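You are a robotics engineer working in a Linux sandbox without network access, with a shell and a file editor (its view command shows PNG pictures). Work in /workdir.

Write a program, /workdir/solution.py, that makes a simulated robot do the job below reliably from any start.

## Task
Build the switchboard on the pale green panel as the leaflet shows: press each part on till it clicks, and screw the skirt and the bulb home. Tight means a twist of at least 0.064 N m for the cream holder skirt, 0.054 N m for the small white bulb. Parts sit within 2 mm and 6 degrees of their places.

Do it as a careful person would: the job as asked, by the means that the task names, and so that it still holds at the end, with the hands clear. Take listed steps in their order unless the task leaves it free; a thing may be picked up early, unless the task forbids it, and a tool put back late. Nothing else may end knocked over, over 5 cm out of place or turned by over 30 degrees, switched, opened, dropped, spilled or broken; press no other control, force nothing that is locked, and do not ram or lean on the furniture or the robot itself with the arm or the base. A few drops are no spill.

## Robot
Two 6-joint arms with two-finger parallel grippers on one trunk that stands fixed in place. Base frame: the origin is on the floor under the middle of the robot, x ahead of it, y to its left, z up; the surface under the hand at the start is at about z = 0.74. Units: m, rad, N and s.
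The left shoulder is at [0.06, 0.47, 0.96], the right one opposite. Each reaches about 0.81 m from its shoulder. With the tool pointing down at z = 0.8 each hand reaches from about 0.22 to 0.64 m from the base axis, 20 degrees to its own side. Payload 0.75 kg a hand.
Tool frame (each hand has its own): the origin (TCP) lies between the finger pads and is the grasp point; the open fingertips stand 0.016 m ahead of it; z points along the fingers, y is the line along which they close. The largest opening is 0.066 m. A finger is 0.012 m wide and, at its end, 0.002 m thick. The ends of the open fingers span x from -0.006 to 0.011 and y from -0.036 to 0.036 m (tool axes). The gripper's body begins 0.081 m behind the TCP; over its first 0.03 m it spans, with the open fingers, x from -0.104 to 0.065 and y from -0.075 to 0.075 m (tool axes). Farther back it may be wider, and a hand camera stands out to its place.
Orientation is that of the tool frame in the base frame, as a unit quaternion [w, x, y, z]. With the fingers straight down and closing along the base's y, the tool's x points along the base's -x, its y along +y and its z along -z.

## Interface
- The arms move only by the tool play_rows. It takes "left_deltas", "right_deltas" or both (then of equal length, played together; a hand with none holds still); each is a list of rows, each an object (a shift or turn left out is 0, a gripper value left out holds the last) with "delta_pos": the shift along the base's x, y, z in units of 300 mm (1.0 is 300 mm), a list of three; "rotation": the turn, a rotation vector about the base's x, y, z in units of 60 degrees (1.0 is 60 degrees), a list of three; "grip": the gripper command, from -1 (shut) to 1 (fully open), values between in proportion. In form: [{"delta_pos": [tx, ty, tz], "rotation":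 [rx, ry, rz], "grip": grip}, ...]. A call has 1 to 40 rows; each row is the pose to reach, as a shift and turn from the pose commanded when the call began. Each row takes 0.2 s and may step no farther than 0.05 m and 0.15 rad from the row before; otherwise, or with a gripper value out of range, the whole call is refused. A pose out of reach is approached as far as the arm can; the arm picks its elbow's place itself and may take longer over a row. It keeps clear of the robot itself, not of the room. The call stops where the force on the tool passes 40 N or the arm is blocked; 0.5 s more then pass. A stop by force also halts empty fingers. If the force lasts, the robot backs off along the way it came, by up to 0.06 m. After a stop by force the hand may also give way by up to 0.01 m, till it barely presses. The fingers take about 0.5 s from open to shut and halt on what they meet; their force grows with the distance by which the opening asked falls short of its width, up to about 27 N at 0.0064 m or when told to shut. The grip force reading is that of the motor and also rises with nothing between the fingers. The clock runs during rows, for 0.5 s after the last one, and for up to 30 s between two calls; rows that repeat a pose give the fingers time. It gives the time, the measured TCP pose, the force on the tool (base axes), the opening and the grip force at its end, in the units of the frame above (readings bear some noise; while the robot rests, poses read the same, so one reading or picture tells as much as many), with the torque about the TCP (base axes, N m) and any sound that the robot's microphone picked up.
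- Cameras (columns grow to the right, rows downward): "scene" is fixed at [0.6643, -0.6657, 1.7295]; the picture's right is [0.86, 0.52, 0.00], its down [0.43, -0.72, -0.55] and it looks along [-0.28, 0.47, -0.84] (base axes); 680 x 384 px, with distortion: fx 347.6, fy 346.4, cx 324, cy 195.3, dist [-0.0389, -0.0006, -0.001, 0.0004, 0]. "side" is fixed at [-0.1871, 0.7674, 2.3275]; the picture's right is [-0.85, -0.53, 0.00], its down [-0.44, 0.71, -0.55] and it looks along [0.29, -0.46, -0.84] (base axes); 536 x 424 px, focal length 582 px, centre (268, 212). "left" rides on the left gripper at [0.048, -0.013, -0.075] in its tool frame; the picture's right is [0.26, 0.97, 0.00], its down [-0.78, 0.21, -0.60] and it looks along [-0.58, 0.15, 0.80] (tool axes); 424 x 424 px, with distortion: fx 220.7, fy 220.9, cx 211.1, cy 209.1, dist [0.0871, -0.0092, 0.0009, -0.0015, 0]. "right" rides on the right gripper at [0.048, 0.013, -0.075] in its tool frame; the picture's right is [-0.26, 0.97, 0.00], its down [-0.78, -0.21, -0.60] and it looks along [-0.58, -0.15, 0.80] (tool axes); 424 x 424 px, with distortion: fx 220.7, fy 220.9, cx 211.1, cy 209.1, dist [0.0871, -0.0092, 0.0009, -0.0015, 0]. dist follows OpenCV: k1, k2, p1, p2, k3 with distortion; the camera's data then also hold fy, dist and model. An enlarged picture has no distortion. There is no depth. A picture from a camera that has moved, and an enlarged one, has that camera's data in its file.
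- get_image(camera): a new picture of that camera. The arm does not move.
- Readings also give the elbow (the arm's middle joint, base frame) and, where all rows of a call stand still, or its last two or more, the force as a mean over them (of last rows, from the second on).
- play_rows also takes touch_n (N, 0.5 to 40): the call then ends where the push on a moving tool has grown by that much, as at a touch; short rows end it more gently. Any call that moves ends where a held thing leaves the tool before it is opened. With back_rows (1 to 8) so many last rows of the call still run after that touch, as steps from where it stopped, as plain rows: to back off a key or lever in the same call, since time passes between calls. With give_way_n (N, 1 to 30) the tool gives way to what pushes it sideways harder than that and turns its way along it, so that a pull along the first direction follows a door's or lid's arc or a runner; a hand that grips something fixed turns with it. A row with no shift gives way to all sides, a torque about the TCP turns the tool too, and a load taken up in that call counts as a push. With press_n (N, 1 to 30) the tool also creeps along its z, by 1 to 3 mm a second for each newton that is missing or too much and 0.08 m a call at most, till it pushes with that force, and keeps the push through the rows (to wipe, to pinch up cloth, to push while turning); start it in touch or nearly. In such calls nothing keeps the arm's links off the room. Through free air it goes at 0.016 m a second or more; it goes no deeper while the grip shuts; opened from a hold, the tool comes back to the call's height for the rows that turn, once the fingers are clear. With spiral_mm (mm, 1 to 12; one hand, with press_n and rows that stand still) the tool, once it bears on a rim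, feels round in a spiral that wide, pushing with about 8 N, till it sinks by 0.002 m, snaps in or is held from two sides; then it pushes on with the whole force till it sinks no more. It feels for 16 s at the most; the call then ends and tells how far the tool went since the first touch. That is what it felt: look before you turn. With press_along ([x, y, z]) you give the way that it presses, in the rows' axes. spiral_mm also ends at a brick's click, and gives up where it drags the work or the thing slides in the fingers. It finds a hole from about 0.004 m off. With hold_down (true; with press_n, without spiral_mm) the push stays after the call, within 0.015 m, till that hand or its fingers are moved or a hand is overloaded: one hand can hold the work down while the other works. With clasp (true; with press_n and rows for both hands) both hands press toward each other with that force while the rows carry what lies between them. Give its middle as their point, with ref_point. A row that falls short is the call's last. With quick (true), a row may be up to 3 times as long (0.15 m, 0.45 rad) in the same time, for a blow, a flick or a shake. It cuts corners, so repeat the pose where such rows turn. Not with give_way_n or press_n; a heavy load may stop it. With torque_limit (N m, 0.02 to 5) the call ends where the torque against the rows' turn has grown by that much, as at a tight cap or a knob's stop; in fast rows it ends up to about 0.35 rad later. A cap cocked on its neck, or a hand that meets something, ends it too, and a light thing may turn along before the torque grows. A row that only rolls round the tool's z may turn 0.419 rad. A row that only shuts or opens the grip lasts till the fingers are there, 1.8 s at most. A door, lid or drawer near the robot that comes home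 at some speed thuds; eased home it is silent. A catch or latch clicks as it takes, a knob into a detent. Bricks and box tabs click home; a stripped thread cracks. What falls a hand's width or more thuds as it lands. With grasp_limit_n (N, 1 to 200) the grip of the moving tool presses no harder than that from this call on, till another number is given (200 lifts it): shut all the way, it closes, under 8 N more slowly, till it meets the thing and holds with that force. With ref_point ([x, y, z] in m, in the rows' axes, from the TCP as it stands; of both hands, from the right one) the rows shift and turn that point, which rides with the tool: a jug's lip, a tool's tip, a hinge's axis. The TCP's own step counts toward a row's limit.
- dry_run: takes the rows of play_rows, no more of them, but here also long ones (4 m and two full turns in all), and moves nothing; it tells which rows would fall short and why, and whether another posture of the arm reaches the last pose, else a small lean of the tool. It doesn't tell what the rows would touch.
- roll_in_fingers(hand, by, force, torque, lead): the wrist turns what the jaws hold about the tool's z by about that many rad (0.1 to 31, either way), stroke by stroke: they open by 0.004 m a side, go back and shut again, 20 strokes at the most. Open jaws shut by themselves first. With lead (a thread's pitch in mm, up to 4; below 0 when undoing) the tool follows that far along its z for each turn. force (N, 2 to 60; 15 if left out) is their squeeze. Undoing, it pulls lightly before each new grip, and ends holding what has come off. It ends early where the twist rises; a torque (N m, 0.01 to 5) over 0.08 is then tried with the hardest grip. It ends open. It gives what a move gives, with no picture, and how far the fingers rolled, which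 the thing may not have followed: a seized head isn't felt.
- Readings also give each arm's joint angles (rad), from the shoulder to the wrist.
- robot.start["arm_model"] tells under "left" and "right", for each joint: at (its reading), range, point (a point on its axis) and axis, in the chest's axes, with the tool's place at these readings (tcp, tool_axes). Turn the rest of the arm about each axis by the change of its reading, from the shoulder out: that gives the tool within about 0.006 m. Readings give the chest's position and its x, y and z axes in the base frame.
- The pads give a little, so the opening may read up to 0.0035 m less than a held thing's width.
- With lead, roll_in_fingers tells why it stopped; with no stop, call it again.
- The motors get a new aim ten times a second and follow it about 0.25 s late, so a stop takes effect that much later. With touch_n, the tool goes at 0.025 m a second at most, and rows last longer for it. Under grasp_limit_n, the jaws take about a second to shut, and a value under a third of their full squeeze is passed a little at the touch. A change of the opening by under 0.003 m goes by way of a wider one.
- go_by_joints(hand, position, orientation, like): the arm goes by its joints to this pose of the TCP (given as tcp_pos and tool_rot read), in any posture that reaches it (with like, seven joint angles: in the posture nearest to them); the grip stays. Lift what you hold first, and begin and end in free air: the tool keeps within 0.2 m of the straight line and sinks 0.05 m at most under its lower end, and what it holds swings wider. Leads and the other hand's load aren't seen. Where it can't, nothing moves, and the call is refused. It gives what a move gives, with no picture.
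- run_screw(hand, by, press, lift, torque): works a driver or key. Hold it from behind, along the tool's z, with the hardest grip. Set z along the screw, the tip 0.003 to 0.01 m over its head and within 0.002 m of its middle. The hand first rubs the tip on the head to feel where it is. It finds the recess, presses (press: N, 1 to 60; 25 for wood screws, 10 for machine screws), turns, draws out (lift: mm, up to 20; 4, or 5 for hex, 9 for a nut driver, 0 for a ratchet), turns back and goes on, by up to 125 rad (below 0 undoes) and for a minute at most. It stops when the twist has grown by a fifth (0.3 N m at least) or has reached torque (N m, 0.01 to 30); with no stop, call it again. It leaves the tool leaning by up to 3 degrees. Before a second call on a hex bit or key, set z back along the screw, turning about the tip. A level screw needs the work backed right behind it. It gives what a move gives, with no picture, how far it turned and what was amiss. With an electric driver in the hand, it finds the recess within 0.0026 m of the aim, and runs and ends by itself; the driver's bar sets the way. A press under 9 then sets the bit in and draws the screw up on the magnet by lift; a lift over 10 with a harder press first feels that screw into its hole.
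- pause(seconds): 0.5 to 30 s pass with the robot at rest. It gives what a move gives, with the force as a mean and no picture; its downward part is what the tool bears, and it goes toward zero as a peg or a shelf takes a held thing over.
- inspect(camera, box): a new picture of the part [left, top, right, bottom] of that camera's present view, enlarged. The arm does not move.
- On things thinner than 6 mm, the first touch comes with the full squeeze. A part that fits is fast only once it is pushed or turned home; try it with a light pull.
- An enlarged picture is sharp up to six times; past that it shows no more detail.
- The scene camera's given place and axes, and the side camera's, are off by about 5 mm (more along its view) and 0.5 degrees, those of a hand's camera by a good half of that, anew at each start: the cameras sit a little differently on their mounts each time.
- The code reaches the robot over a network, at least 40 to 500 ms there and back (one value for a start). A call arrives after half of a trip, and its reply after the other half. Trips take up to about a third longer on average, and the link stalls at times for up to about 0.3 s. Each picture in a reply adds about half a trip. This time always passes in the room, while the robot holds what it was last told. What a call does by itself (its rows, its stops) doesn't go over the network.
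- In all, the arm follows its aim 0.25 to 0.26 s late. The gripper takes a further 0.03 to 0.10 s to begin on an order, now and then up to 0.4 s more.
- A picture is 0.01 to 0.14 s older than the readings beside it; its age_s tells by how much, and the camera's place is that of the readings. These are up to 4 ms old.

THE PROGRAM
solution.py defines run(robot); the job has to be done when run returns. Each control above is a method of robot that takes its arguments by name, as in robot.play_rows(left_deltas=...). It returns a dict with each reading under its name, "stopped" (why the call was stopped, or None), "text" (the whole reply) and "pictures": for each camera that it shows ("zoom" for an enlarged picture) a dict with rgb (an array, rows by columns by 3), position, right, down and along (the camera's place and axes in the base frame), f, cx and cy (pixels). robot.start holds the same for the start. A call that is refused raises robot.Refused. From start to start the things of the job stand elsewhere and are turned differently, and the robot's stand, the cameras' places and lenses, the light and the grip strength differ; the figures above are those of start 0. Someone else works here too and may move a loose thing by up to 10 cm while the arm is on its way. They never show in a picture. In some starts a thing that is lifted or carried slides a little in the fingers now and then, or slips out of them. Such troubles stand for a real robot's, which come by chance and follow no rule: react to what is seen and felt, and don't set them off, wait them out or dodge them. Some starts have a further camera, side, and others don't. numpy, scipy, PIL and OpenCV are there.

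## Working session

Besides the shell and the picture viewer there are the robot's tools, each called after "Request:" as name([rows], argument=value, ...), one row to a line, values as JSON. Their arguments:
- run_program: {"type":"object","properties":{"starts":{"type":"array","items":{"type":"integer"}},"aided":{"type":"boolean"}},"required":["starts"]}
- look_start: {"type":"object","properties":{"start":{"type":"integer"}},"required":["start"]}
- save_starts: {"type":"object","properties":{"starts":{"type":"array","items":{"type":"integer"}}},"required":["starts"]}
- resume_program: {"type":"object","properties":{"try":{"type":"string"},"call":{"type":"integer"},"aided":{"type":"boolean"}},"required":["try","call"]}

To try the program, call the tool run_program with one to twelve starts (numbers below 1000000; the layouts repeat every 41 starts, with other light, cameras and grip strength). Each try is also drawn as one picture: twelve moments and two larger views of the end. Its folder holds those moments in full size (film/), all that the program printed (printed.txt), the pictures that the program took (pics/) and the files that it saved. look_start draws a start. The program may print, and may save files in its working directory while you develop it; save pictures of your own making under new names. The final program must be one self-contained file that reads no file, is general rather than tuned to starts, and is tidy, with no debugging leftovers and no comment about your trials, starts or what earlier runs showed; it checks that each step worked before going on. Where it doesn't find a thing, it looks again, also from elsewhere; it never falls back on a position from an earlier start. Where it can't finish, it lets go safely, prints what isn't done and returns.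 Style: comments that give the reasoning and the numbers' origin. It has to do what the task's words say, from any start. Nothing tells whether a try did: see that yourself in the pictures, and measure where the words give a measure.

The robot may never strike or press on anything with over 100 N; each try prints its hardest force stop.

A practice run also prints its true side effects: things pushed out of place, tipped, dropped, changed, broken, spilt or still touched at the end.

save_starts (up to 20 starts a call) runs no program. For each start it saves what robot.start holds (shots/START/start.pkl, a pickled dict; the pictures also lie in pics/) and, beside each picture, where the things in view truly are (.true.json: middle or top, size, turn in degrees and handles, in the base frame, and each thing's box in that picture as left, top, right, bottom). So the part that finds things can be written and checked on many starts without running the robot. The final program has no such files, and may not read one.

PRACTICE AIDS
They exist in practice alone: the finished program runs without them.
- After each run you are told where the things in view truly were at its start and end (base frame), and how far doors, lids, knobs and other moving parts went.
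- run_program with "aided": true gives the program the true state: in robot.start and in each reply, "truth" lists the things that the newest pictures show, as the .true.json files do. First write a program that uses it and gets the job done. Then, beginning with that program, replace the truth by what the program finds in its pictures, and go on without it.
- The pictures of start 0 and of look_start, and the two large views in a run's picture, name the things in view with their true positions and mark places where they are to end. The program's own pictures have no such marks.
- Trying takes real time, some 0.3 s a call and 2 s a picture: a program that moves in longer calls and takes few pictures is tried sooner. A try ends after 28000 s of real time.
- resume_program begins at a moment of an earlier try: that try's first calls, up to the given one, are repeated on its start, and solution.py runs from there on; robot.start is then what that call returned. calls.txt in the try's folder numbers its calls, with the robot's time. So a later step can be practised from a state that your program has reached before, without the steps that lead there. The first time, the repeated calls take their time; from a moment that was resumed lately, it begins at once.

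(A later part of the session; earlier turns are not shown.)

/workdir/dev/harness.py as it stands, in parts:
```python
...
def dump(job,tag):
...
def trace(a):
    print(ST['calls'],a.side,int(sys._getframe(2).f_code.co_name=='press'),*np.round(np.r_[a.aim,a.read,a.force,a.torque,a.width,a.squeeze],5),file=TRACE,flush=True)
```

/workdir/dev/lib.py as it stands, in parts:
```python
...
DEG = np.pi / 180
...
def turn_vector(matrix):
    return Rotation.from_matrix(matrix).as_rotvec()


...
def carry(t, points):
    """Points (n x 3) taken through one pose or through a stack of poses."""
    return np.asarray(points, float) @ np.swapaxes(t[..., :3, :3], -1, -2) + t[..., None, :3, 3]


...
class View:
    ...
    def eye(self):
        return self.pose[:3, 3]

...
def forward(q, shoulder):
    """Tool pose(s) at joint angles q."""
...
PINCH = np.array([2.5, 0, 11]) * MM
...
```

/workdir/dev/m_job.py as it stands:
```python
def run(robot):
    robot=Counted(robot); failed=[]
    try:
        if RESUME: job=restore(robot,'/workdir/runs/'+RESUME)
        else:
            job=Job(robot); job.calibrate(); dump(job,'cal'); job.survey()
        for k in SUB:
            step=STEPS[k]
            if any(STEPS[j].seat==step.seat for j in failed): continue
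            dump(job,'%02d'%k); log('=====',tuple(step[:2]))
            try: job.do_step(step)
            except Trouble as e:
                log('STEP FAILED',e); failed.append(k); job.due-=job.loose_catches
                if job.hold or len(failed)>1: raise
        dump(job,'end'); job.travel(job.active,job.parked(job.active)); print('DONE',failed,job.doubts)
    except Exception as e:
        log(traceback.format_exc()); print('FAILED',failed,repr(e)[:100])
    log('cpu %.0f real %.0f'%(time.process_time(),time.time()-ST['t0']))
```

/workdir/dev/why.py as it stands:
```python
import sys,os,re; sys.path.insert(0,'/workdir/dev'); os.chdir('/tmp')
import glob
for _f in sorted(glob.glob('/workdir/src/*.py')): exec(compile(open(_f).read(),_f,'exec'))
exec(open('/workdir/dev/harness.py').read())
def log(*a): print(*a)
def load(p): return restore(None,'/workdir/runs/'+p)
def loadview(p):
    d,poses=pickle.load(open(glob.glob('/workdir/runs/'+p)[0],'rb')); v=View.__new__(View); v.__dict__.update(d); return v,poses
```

```bash
cd /workdir && cat > /tmp/t6.py <<'E'
exec(open('/workdir/dev/why.py').read())
S=[]
for run in sorted(glob.glob('/workdir/runs/022_*')):
    d=np.loadtxt(run+'/trace.txt'); p=d[d[:,2]==1]
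    for g in np.split(p,np.flatnonzero(np.diff(p[:,0])>1)+1):
        if len(g)>=4:
            sh=np.array([.06,0,.96]); q=g[1,9:15]; here,moved=forward(q,sh),forward(q+1e-6*np.eye(6),sh)
            J=np.hstack([carry(moved,PINCH[None])[:,0]-carry(here,PINCH[None]),turn_vector(moved[:,:3,:3]@here[:3,:3].T)]).T/1e-6
            n=np.arange(len(g)-1); sl=lambda y: np.polyfit(n,y[1:],1)[0]
            S.append((run[-2:],J,sl(g[:,9:15]-g[:,3:9]),sl(g[:,9:15]),sl(g[:,15:21]),g[0,21],len(g),q))
print(len(S))
for r,J,de,dq,dF,w,n,q in S[:40]: print(r,n,'w%2.0f'%(w*1e3),'q45',np.round(q[3:5]/DEG),'de',de/DEG,'dq',dq/DEG,'dFz %.1f'%dF[2],'Jz',-J[2,1:5])
pickle.dump(S,open('/tmp/S.pkl','wb'))
E
python3 /tmp/t6.py | cut -c1-175
```

```text
55
13 4 w43 q45 [58. 47.] de [ 0.07 -0.62 -0.31  0.4   0.02  0.2 ] dq [ 0.06  0.03 -0.03 -1.53 -0.22 -0.03] dFz 2.1 Jz [ 0.57  0.31 -0.11 -0.03]
13 4 w 0 q45 [45. 48.] de [ 0.19 -0.68 -0.25  0.56 -0.07 -0.21] dq [ 0.18 -0.16  0.06 -1.23 -0.05 -0.27] dFz 4.2 Jz [ 0.58  0.32 -0.09  0.01]
13 4 w22 q45 [ 2. 74.] de [ 0.01 -0.25 -0.35  0.08  0.02 -0.07] dq [ 0.    0.3  -0.03  0.03 -0.15 -0.07] dFz 2.6 Jz [ 0.55  0.28 -0.01 -0.01]
13 4 w57 q45 [55. 88.] de [ 0.38 -0.95 -0.31  1.36  0.36  0.43] dq [ 0.38 -0.41 -0.21 -1.45 -0.32  0.36] dFz 6.9 Jz [ 0.47  0.18 -0.14 -0.12]
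13 4 w56 q45 [-16.  84.] de [-0.22 -0.54 -0.14 -0.59  0.18  0.04] dq [-0.23 -0.09  0.07  0.58 -0.18  0.05] dFz 4.0 Jz [ 0.5   0.22  0.05 -0.06]
17 5 w43 q45 [-19.  57.] de [-0.17 -0.49 -0.36 -0.27 -0.14 -0.23] dq [-0.19  0.1  -0.02  0.73 -0.   -0.18] dFz 3.1 Jz [0.62 0.34 0.06 0.05]
17 6 w22 q45 [-25.  46.] de [-0.21 -0.5  -0.3  -0.3  -0.19 -0.21] dq [-0.21  0.05  0.01  0.74 -0.16 -0.13] dFz 2.2 Jz [0.55 0.31 0.05 0.04]
17 4 w26 q45 [-1. 64.] de [ 0.   -0.43 -0.26 -0.01 -0.03  0.  ] dq [ 0.    0.01  0.   -0.   -0.01  0.  ] dFz 2.2 Jz [0.56 0.29 0.01 0.01]
17 6 w30 q45 [-0. 55.] de [ 0.01 -0.41 -0.17 -0.01 -0.1   0.03] dq [ 0.01 -0.02  0.07 -0.03 -0.09  0.03] dFz 2.3 Jz [0.49 0.26 0.   0.01]
17 4 w52 q45 [-1. 55.] de [ 0.02 -0.39 -0.23 -0.08 -0.01 -0.03] dq [ 0.01  0.01 -0.   -0.07 -0.03 -0.03] dFz 4.7 Jz [0.49 0.25 0.01 0.  ]
t2 4 w26 q45 [-22.  47.] de [-0.17 -0.44 -0.36 -0.41 -0.33 -0.13] dq [-0.16  0.05 -0.06  0.63 -0.13 -0.11] dFz 3.0 Jz [0.59 0.33 0.05 0.05]
t2 6 w22 q45 [-19.  57.] de [-0.21 -0.58 -0.21 -0.47 -0.41 -0.02] dq [-0.2  -0.07  0.1   0.61 -0.2  -0.  ] dFz -1.5 Jz [0.62 0.34 0.05 0.05]
t2 4 w26 q45 [-21.  54.] de [-0.21 -0.56 -0.3  -0.32 -0.28 -0.19] dq [-0.2  -0.06  0.01  0.8  -0.06 -0.19] dFz 3.2 Jz [0.62 0.34 0.06 0.05]
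t2 4 w22 q45 [-19.  55.] de [-0.22 -0.56 -0.29 -0.35 -0.3  -0.02] dq [-0.21 -0.05  0.03  0.71 -0.09 -0.01] dFz 0.3 Jz [0.62 0.34 0.05 0.05]
t2 6 w26 q45 [-20.  53.] de [-0.19 -0.57 -0.25 -0.37 -0.28 -0.07] dq [-0.18 -0.08  0.06  0.7  -0.04 -0.07] dFz -1.7 Jz [0.62 0.34 0.05 0.05]
t2 6 w22 q45 [-19.  56.] de [-0.21 -0.55 -0.3  -0.42 -0.29 -0.1 ] dq [-0.2  -0.04  0.01  0.68 -0.08 -0.08] dFz 3.0 Jz [0.62 0.34 0.06 0.05]
t2 6 w26 q45 [-12.  56.] de [-0.14 -0.51 -0.24 -0.21 -0.26 -0.08] dq [-0.13 -0.04  0.05  0.43 -0.07 -0.08] dFz 2.0 Jz [0.59 0.32 0.03 0.04]
t2 5 w22 q45 [-11.  59.] de [-0.14 -0.49 -0.21 -0.2  -0.28  0.02] dq [-0.13  0.12  0.15  0.45 -0.28  0.07] dFz 3.8 Jz [0.59 0.32 0.03 0.04]
21 4 w 0 q45 [45. 49.] de [ 0.27 -0.67 -0.29  0.61 -0.13  0.01] dq [ 0.28 -0.22  0.   -1.35 -0.13  0.01] dFz 3.9 Jz [ 0.59  0.32 -0.1   0.  ]
21 6 w26 q45 [-10.  55.] de [-0.13 -0.47 -0.32 -0.23 -0.16 -0.15] dq [-0.12  0.   -0.03  0.42  0.04 -0.15] dFz 2.6 Jz [0.59 0.32 0.03 0.04]
21 6 w26 q45 [-7. 58.] de [-0.11 -0.49 -0.28 -0.23 -0.2  -0.18] dq [-0.1   0.05  0.02  0.32 -0.09 -0.16] dFz 3.1 Jz [0.59 0.32 0.02 0.04]
21 6 w 0 q45 [-9. 57.] de [-0.14 -0.48 -0.33 -0.18 -0.15 -0.05] dq [-0.14  0.   -0.03  0.47  0.05 -0.04] dFz 3.4 Jz [0.6  0.32 0.02 0.04]
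21 6 w26 q45 [-9. 55.] de [-0.12 -0.51 -0.23 -0.27 -0.26 -0.12] dq [-0.11 -0.04  0.06  0.38 -0.07 -0.12] dFz 2.6 Jz [0.59 0.32 0.02 0.04]
21 6 w26 q45 [-6. 59.] de [-0.07 -0.48 -0.33 -0.26 -0.08 -0.1 ] dq [-0.07  0.05 -0.03  0.26  0.03 -0.09] dFz 3.8 Jz [0.59 0.32 0.02 0.04]
21 6 w 0 q45 [-9. 58.] de [-0.14 -0.5  -0.27 -0.2  -0.2  -0.02] dq [-0.13 -0.02  0.03  0.44 -0.01 -0.02] dFz 2.7 Jz [0.6  0.32 0.02 0.04]
21 6 w26 q45 [-9. 56.] de [-0.12 -0.49 -0.29 -0.23 -0.17 -0.11] dq [-0.11 -0.01  0.    0.4   0.02 -0.1 ] dFz 3.3 Jz [0.59 0.32 0.02 0.04]
21 6 w26 q45 [-7. 59.] de [-0.13 -0.48 -0.3  -0.18 -0.14 -0.22] dq [-0.12  0.01 -0.01  0.38  0.01 -0.21] dFz 3.0 Jz [0.59 0.32 0.02 0.04]
21 6 w 0 q45 [-9. 57.] de [-0.16 -0.53 -0.27 -0.1  -0.24 -0.08] dq [-0.15 -0.05  0.03  0.55 -0.05 -0.07] dFz -1.8 Jz [0.6  0.32 0.02 0.04]
21 6 w26 q45 [-9. 55.] de [-0.11 -0.5  -0.24 -0.26 -0.23 -0.04] dq [-0.1  -0.03  0.05  0.37 -0.03 -0.04] dFz 2.8 Jz [0.59 0.32 0.02 0.04]
21 6 w26 q45 [-8. 58.] de [-0.12 -0.46 -0.31 -0.19 -0.18 -0.18] dq [-0.11  0.03 -0.02  0.36 -0.02 -0.17] dFz 2.3 Jz [0.59 0.32 0.02 0.04]
21 6 w 0 q45 [-9. 57.] de [-0.13 -0.47 -0.34 -0.24 -0.16  0.01] dq [-0.13  0.01 -0.04  0.41  0.04  0.02] dFz 3.0 Jz [0.6  0.32 0.02 0.04]
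21 6 w26 q45 [-9. 56.] de [-0.12 -0.5  -0.26 -0.25 -0.2  -0.02] dq [-0.11 -0.03  0.03  0.38 -0.   -0.02] dFz 2.7 Jz [0.59 0.32 0.02 0.04]
21 6 w26 q45 [-7. 58.] de [-0.1  -0.53 -0.28 -0.25 -0.17 -0.16] dq [-0.09 -0.    0.03  0.3  -0.05 -0.14] dFz 3.5 Jz [0.59 0.32 0.02 0.04]
21 6 w 0 q45 [-9. 57.] de [-0.13 -0.54 -0.26 -0.14 -0.23 -0.  ] dq [-0.12 -0.06  0.04  0.5  -0.03  0.  ] dFz -2.0 Jz [0.6  0.32 0.02 0.04]
21 6 w26 q45 [-9. 56.] de [-0.12 -0.47 -0.32 -0.23 -0.17 -0.07] dq [-0.11 -0.   -0.03  0.4   0.02 -0.07] dFz 2.6 Jz [0.59 0.32 0.02 0.04]
25 6 w43 q45 [-11.  63.] de [-0.14 -0.53 -0.19 -0.24 -0.23 -0.13] dq [-0.14  0.03  0.13  0.53 -0.19 -0.1 ] dFz 2.3 Jz [0.58 0.31 0.04 0.02]
25 6 w43 q45 [-28.  53.] de [-0.15 -0.57 -0.39 -0.35 -0.01 -0.28] dq [-0.16  0.06 -0.06  1.12  0.04 -0.16] dFz 4.1 Jz [0.6  0.33 0.07 0.03]
25 5 w 0 q45 [-28.  53.] de [-0.23 -0.6  -0.35 -0.46 -0.21  0.07] dq [-0.23 -0.1  -0.03  1.07 -0.02  0.09] dFz 4.0 Jz [0.6  0.33 0.07 0.04]
t3 4 w26 q45 [-26.  41.] de [-0.15 -0.47 -0.29 -0.39 -0.31 -0.28] dq [-0.15  0.02 -0.01  0.52 -0.16 -0.24] dFz 0.4 Jz [0.55 0.31 0.05 0.04]
t3 5 w22 q45 [-8. 67.] de [-0.04 -0.44 -0.26 -0.13 -0.09 -0.04] dq [-0.05  0.09  0.05  0.14 -0.12 -0.03] dFz 2.3 Jz [0.59 0.31 0.03 0.02]
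```

```bash
cd /workdir; wc -l src/*.py dev/harness.py dev/m_job.py
```

```text
   120 src/a_geometry.py
   276 src/b_arm.py
   100 src/c_panel.py
   159 src/d_shapes.py
   108 src/d_table.py
   167 src/e_room.py
   209 src/f_find.py
    90 src/f_fit.py
   260 src/g_plan.py
   186 src/h_work.py
   158 src/i_sight.py
   237 src/j_hands.py
   109 src/k_screw.py
   119 src/l_job.py
    58 dev/harness.py
    18 dev/m_job.py
  2374 total
```

```bash
cd /workdir; cat src/a_geometry.py src/b_arm.py
```

```text
import collections
import contextlib
import itertools

import cv2
import numpy as np
from scipy.optimize import least_squares
from scipy.spatial.transform import Rotation

MM = 0.001
DEG = np.pi / 180
UP = np.array([0.0, 0.0, 1.0])


# ---------------------------------------------------------------------------------------------
# Poses and pictures
# ---------------------------------------------------------------------------------------------

def spin(axis, angle):
    """Turn about the x (0), y (1) or z (2) axis; `angle` may be an array."""
    angle = np.asarray(angle, float)
    i, j = (axis + 1) % 3, (axis + 2) % 3
    m = np.zeros(angle.shape + (3, 3))
    m[..., axis, axis] = 1
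    m[..., i, i] = m[..., j, j] = np.cos(angle)
    m[..., j, i] = np.sin(angle)
    m[..., i, j] = -m[..., j, i]
    return m


def turn(vector):
    return Rotation.from_rotvec(vector).as_matrix()


def turn_vector(matrix):
    return Rotation.from_matrix(matrix).as_rotvec()


def frame(rotation=np.eye(3), position=(0, 0, 0)):
    """4 x 4 pose; both arguments may carry leading array axes."""
    rotation, position = np.asarray(rotation, float), np.asarray(position, float)
    t = np.zeros(np.broadcast_shapes(rotation.shape[:-2], position.shape[:-1]) + (4, 4))
    t[..., :3, :3], t[..., :3, 3], t[..., 3, 3] = rotation, position, 1
    return t


def inverse(t):
    back = np.swapaxes(t[..., :3, :3], -1, -2)
    return frame(back, -(back @ t[..., :3, 3:])[..., 0])


def carry(t, points):
    """Points (n x 3) taken through one pose or through a stack of poses."""
    return np.asarray(points, float) @ np.swapaxes(t[..., :3, :3], -1, -2) + t[..., None, :3, 3]


def carry_faces(t, faces):
    return carry(t, faces.reshape(-1, 3)).reshape(-1, 4, 3)


def shifted(t, offset):
    return frame(t[..., :3, :3], t[..., :3, 3] + offset)


def unit(v):
    v = np.asarray(v, float)
    return v / np.maximum(np.linalg.norm(v, axis=-1, keepdims=True), 1e-12)


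def angle_between(a, b):
    return np.arccos(np.clip(np.sum(unit(a) * unit(b), -1), -1, 1))


def gap(a, b):
    """Distance and angle from one pose to another."""
    return (np.linalg.norm(a[:3, 3] - b[:3, 3]),
            np.linalg.norm(turn_vector(a[:3, :3] @ b[:3, :3].T)))


def blend(a, b, share):
    rotation = turn(share * turn_vector(b[:3, :3] @ a[:3, :3].T)) @ a[:3, :3]
    return frame(rotation, a[:3, 3] + share * (b[:3, 3] - a[:3, 3]))


def camera_pose(picture):
    u, _, vt = np.linalg.svd(np.array([picture[k] for k in ("right", "down", "along")]).T)
    return frame(u @ vt, picture["position"])


class View:
    """An enlarged picture (these have no distortion) with the pose of its camera."""

    def __init__(self, picture, pose):
        self.rgb = np.asarray(picture["rgb"])
        self.f = float(picture["f"])
        self.centre = np.array([picture["cx"], picture["cy"]], float)
        self.size = np.array(self.rgb.shape[1::-1])
        self.pose = pose

    @property
    def eye(self):
        return self.pose[:3, 3]

    def project(self, points):
        """Pixels and depths of points in the base frame."""
        c = (points - self.eye) @ self.pose[:3, :3]
        depth = np.maximum(c[..., 2], 1e-4)
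        return c[..., :2] * (self.f / depth)[..., None] + self.centre, depth

    def contains(self, pixels, margin=0):
        return ((pixels >= margin) & (pixels <= self.size - 1 - margin)).all(-1)

    def rays(self, pixels):
        flat = (np.asarray(pixels, float) - self.centre) / self.f
        return np.concatenate([flat, np.ones_like(flat[..., :1])], -1) @ self.pose[:3, :3].T

    def on_level(self, pixels, z):
        """Where the pixels' rays meet the level plane at height z."""
        rays = self.rays(pixels)
        return self.eye + rays * ((z - self.eye[2]) / np.minimum(rays[..., 2], -1e-6))[..., None]
# ---------------------------------------------------------------------------------------------
# The arms
# ---------------------------------------------------------------------------------------------

# Link lengths from robot.start["arm_model"]. The left arm is the right one with joints 1, 4 and
# 6 counted the other way round, so one set of formulas serves both.
UPPER_ARM, ELBOW_BEND = np.hypot(0.06, 0.3), np.arctan2(0.06, 0.3)
FOREARM, HAND = 0.3, 0.1998
# The joints' ranges, less room for calibration offsets and lag. The elbow and the wrist pitch
# also keep off their straight positions, where friction alone reads as 40 N.
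JOINT_LOW = np.array([-2.9, -1.7, 0.74, -2.9, 0.25, -2.9])
JOINT_HIGH = np.array([2.9, 1.21, 2.9, 2.9, 2.1, 2.9])
# Friction and the arm's weight leave each joint off its aim: by the first row after it has moved
# forward, by the second after it has moved back. Small steps to and fro show these figures,
# which only start the running estimate in Arm.
LAG = np.array([[-0.14, 0.37, 0.2, -0.11, -0.08, -0.08], [0.14, 2.8, 0.7, 0.11, 0.2, 0.08]]) * DEG
# The arm trembles as it moves, so in steps smaller than these a joint lags less than that.
TREMBLE = np.array([0.05, 0.02, 0.15, 0.15, 0.18, 0.12]) * DEG
# The servos' stiffness in N m a radian: pressing on the board showed about 290 for the shoulder,
# and the others stand to it as is usual for this kind of arm.
STIFFNESS = np.array([45, 290, 250, 11, 40, 11])
DOWNWARD = np.diag([-1.0, 1.0, -1.0])
FULL_OPENING = 0.066


def forward(q, shoulder):
    """Tool pose(s) at joint angles q."""
    q = np.moveaxis(np.asarray(q, float), -1, 0)
    upper, fore = q[1] + ELBOW_BEND, q[1] + q[2]
    out = UPPER_ARM * np.sin(upper) + FOREARM * np.sin(fore)
    wrist = np.stack([out * np.cos(q[0]), out * np.sin(q[0]),
                      UPPER_ARM * np.cos(upper) + FOREARM * np.cos(fore)], -1)
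    rotation = spin(2, q[0]) @ spin(1, fore) @ spin(2, q[3]) @ spin(1, q[4]) @ spin(2, q[5])
    return frame(rotation, shoulder + wrist + HAND * rotation[..., 2])


def backward(tool, shoulder):
    """Joint angles (elbow up, wrist pitched down) for tool pose(s); too far gives a straight arm."""
    x, y, z = np.moveaxis(tool[..., :3, 3] - HAND * tool[..., :3, 2] - shoulder, -1, 0)
    cosine = (x * x + y * y + z * z - UPPER_ARM ** 2 - FOREARM ** 2) / (2 * UPPER_ARM * FOREARM)
    elbow = np.arccos(np.clip(cosine, -1, 1))
    upper = (np.arctan2(np.hypot(x, y), z)
             - np.arctan2(FOREARM * np.sin(elbow), UPPER_ARM + FOREARM * np.cos(elbow)))
    waist = np.arctan2(y, x)
    m = np.swapaxes(spin(2, waist) @ spin(1, upper + elbow), -1, -2) @ tool[..., :3, :3]
    return np.stack([waist, upper - ELBOW_BEND, elbow + ELBOW_BEND,
                     np.arctan2(m[..., 1, 2], m[..., 0, 2]),
                     np.arccos(np.clip(m[..., 2, 2], -1, 1)),
                     np.arctan2(m[..., 2, 1], -m[..., 2, 0])], -1)


def grip_for(opening):
    return float(np.clip(2 * opening / FULL_OPENING - 1, -1, 1))


class Trouble(Exception):
    """A step has gone wrong in a way that another try may put right."""


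class Missing(Trouble):
    """A part is not in the seat that it was put in."""


class Arm:
    """One arm, addressed in true joint angles: the readings plus the calibrated offsets."""

    def __init__(self, robot, name):
        self.robot, self.name = robot, name
        self.side = 1 if name == "left" else -1
        start = robot.start
        self.shoulder = np.array(start["arm_model"][name]["point"][1]) + start["chest position"]
        self.lens, self.snaps, self.pops = start["pictures"][name], 0, 0
        self.note(start)
        self.given_mount = inverse(self.read_pose) @ camera_pose(self.lens)
        self.mount = self.given_mount
        self.offsets = np.zeros(6)
        self.base = np.eye(4)
        self.aim, self.aim_known = self.read.copy(), False
        self.grip = 1.0
        self.lag = LAG.copy()

    def note(self, reply):
        """Take over the readings of a reply."""
        def value(key):
            return np.array(reply[f"{self.name}_{key}"], float)

        rotation = Rotation.from_quat(np.roll(value("tool_rot"), -1)).as_matrix()
        self.read_pose = frame(rotation, value("tcp_pos"))
        self.read = backward(self.read_pose, self.shoulder)
        self.force, self.torque = value("ft_force"), value("wrist_torque")
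        self.width, self.squeeze = float(value("width")), float(value("finger_force"))
        self.reply = reply
        self.listen(reply)

    def listen(self, reply):
        """A catch snaps as it takes, and pops as it lets go."""
        heard = " ".join(line for line in reply["text"].splitlines() if line.startswith("heard"))
        self.snaps += heard.count("snap")
        self.pops += heard.count("pop")

    # ----- kinematics

    @property
    def q(self):
        return self.read + self.offsets

    @property
    def pose(self):
        return self.pose_at(self.q)

    def pose_at(self, q):
        return self.base @ forward(q, self.shoulder)

    def joints_for(self, tool):
        return backward(inverse(self.base) @ tool, self.shoulder)

    def room(self, q):
        """How far (rad) joint angles are from the nearest limit; below 0 they are out of range."""
        read = q - self.offsets
        return np.minimum(read - JOINT_LOW, JOINT_HIGH - read).min(-1)

    def jacobian(self, q):
        here, moved = self.pose_at(q), self.pose_at(q + 1e-6 * np.eye(6))
        return np.hstack([moved[:, :3, 3] - here[:3, 3],
                          turn_vector(moved[:, :3, :3] @ here[:3, :3].T)]).T / 1e-6

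    # ----- moving

    def play(self, aims, grips=None, **options):
        """Send the joint aims as rows, splitting steps that are too long for one row."""
        grips = [self.grip] * len(aims) if grips is None else grips
        steps, last = [], self.aim
        for aim, grip in zip(aims, grips):
            distance, angle = gap(forward(last, self.shoulder), forward(aim, self.shoulder))
            count = int(max(distance / 0.046, angle / 0.138)) + 1
            steps += [(last + (aim - last) * (k + 1) / count, grip) for k in range(count)]
            last = aim
        for first in range(0, len(steps), 40):
            origin, rows = forward(self.aim, self.shoulder), []
            for aim, grip in steps[first:first + 40]:
                tool = forward(aim, self.shoulder)
                rotation = turn_vector(tool[:3, :3] @ origin[:3, :3].T)
                rows.append({"delta_pos": ((tool[:3, 3] - origin[:3, 3]) / 0.3).tolist(),
                             "rotation": (rotation / (60 * DEG)).tolist(), "grip": float(grip)})
            self.note(self.robot.play_rows(**{f"{self.name}_deltas": rows}, **options))
            self.aim, self.grip = aim, grip
            trace(self)  #DEV
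            if self.reply["stopped"] or "out of reach" in self.reply["text"]:
                # The robot has dropped the rest of the rows; it now aims about where it is.
                self.aim, self.aim_known = self.read - self.lag.mean(0), False
                return self.reply["stopped"] or "out of reach"
        return None

    def lag_after(self, ways):
        """The lag of joints that have moved forward (1), back (-1) or not at all (0)."""
        return (self.lag[0] * (1 + ways) + self.lag[1] * (1 - ways)) / 2

    def aims_for(self, path):
        """Aims that lead each joint by its lag, and the way each joint moves last."""
        aims, last, ways = [], self.q, np.zeros(6)
        for q in path:
            ways, last = np.clip(ways + (q - last) / TREMBLE, -1, 1), q
            aims.append(q - self.offsets - self.lag_after(ways))
        return aims, ways

    def follow(self, path, rest=1, opening=None, free=True):
        """Go along true joint angles, then stand still for `rest` rows.

        A move through free air also tells how the joints lag in this posture.
        """
        aims, ways = self.aims_for(path)
        aims += [aims[-1]] * rest
        stopped = self.play(aims, None if opening is None else [grip_for(opening)] * len(aims))
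        if stopped:
            raise Trouble(stopped)
        if free and rest and self.aim_known:
            # About half of each surprise is mere tremble. The shoulder's band is so wide that
            # a move shows only the edge it has run along.
            shares = np.full((2, 6), 0.35)
            shares[:, 1] = 0.5 * (ways[1] == np.array([1, -1]))
            self.lag += shares * np.clip(self.read - self.aim - self.lag_after(ways), -0.8 * DEG, 0.8 * DEG)

    def joint_line(self, start, goal):
        """Joint angles from start to goal, a row apart."""
        fine = start + np.linspace(0, 1, 9)[:, None] * (goal - start)
        tools = self.pose_at(fine)
        distance, angle = np.max([gap(a, b) for a, b in zip(tools, tools[1:])], 0) * 8
        count = int(max(distance / 0.038, angle / 0.115, np.abs(goal - start).max() / 0.2)) + 1
        return [start + (goal - start) * (k + 1) / count for k in range(count)]

    def straight_line(self, start, goal, step=0.02):
        """Joint angles along a straight way of the tool."""
        distance, angle = gap(start, goal)
        count = int(max(distance / step, angle / 0.1)) + 1
        return list(self.joints_for(np.array([blend(start, goal, (k + 1) / count)
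                                              for k in range(count)])))

    def move(self, goal, step=0.02, free=True):
        self.follow(self.straight_line(self.pose, goal, step), free=free)

    def open_to(self, opening, **options):
        """Move the fingers alone; 0 shuts them on what is between them."""
        self.play([self.aim] * 2, [grip_for(opening)] * 2, **options)

    def relax(self):
        """Aim where the arm is, so that it pushes on nothing and won't spring when it lets go."""
        self.play([self.read - self.lag.mean(0)])

    def raised(self, q, height):
        """Joint angles with the tool higher. The shoulder alone does it, which always works."""
        out = np.linalg.norm((self.pose_at(q)[:3, 3] - self.shoulder)[:2])
        return q - np.eye(6)[1] * height / max(out, 0.25)

    def astray(self, goal, point=np.zeros(3)):
        """Where a point of the tool is, counted from where it is at the goal."""
        return carry(self.pose - goal, point[None])[0]

    def steer(self, goal, point=np.zeros(3), free=True):
        """A step of a few millimetres, in which the point's place on the level matters most."""
        pose, jacobian = self.pose, self.jacobian(self.q)
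        jacobian[:3] += np.cross(jacobian[3:].T, pose[:3, :3] @ point).T
        error = np.r_[-self.astray(goal, point), turn_vector(goal[:3, :3] @ pose[:3, :3].T)]
        allowed = np.array([0.15 * MM, 0.15 * MM, 0.5 * MM, 0.5 * DEG, 0.5 * DEG, 0.3 * DEG])
        # The elbow is the least exact joint, so it is spared. The shoulder overshoots when it
        # turns back, so it is held still unless the tool is much too low.
        for shoulder in (1.5, 1e-4):
            effort = np.diag(1 / (np.array([1.5, shoulder, 0.5, 1.5, 1.5, 1.5]) * DEG))
            step = np.linalg.lstsq(np.vstack([jacobian / allowed[:, None], effort]),
                                   np.r_[error / allowed, np.zeros(6)], rcond=None)[0]
            if not -0.3 * DEG < step[1] < 0.03 * DEG:
                break
        self.follow([self.q + step], free=free)

    def settle(self, goal, point=np.zeros(3), within=0.7 * MM, tries=4):
        """Work off what friction left of the way, to `within` on the level and 1.5 mm in height."""
        for _ in range(tries):
            left = self.astray(goal, point)
            if np.linalg.norm(left[:2]) < within and -3 * MM < left[2] < 1.5 * MM and gap(self.pose, goal)[1] < 1.2 * DEG:
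                break
            self.steer(goal, point)
        return np.linalg.norm(self.astray(goal, point))

    def jump(self, aim):
        """Go by the robot's own joint move, after which the aim is known exactly."""
        tool = forward(aim, self.shoulder)
        like = np.insert(aim * [-self.side, 1, 1, -self.side, 1, -self.side], 2, 0)
        orientation = np.roll(Rotation.from_matrix(tool[:3, :3]).as_quat(), 1)
        self.note(self.robot.go_by_joints(hand=self.name, position=tool[:3, 3].tolist(),
                                          orientation=orientation.tolist(), like=like.tolist()))
        self.aim, self.aim_known = aim, True

    # ----- looking

    def look(self, points=None, margin=1.15):
        """An enlarged picture round the given points (the whole view without them)."""
        size = self.lens["rgb"].shape[0]
        middle, half = np.full(2, size / 2), size / 2
        if points is not None:
            c = carry(inverse(self.pose @ self.mount), points)
            flat = np.clip(c[:, :2] / np.maximum(c[:, 2:], 1e-3), -1.2, 1.2)
            r2 = (flat ** 2).sum(1, keepdims=True)
            k1, k2 = self.lens["dist"][:2]
            pixels = (flat * (1 + k1 * r2 + k2 * r2 ** 2) * self.lens["f"]
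                      + [self.lens["cx"], self.lens["cy"]]).clip(0, size)
            # Enlarging more than six times adds no detail.
            half = np.clip(np.ptp(pixels, axis=0).max() / 2 * margin, size / 12, size / 2)
            middle = np.clip((pixels.min(0) + pixels.max(0)) / 2, half, size - half)
        box = np.clip(np.round(np.r_[middle - half, middle + half]), 0, size).astype(int)
        reply = self.robot.inspect(camera=self.name, box=box.tolist())
        picture = reply["pictures"]["zoom"]
        self.listen(reply)
        read = backward(camera_pose(picture) @ inverse(self.given_mount), self.shoulder)
        view = View(picture, self.pose_at(read + self.offsets) @ self.mount)
        view.read, view.tool, view.width = read, self.pose_at(read + self.offsets), self.width
        view.screens, view.doubt = carry_faces(view.tool, finger_faces(self.width)), 1.0 * MM
        return view
```

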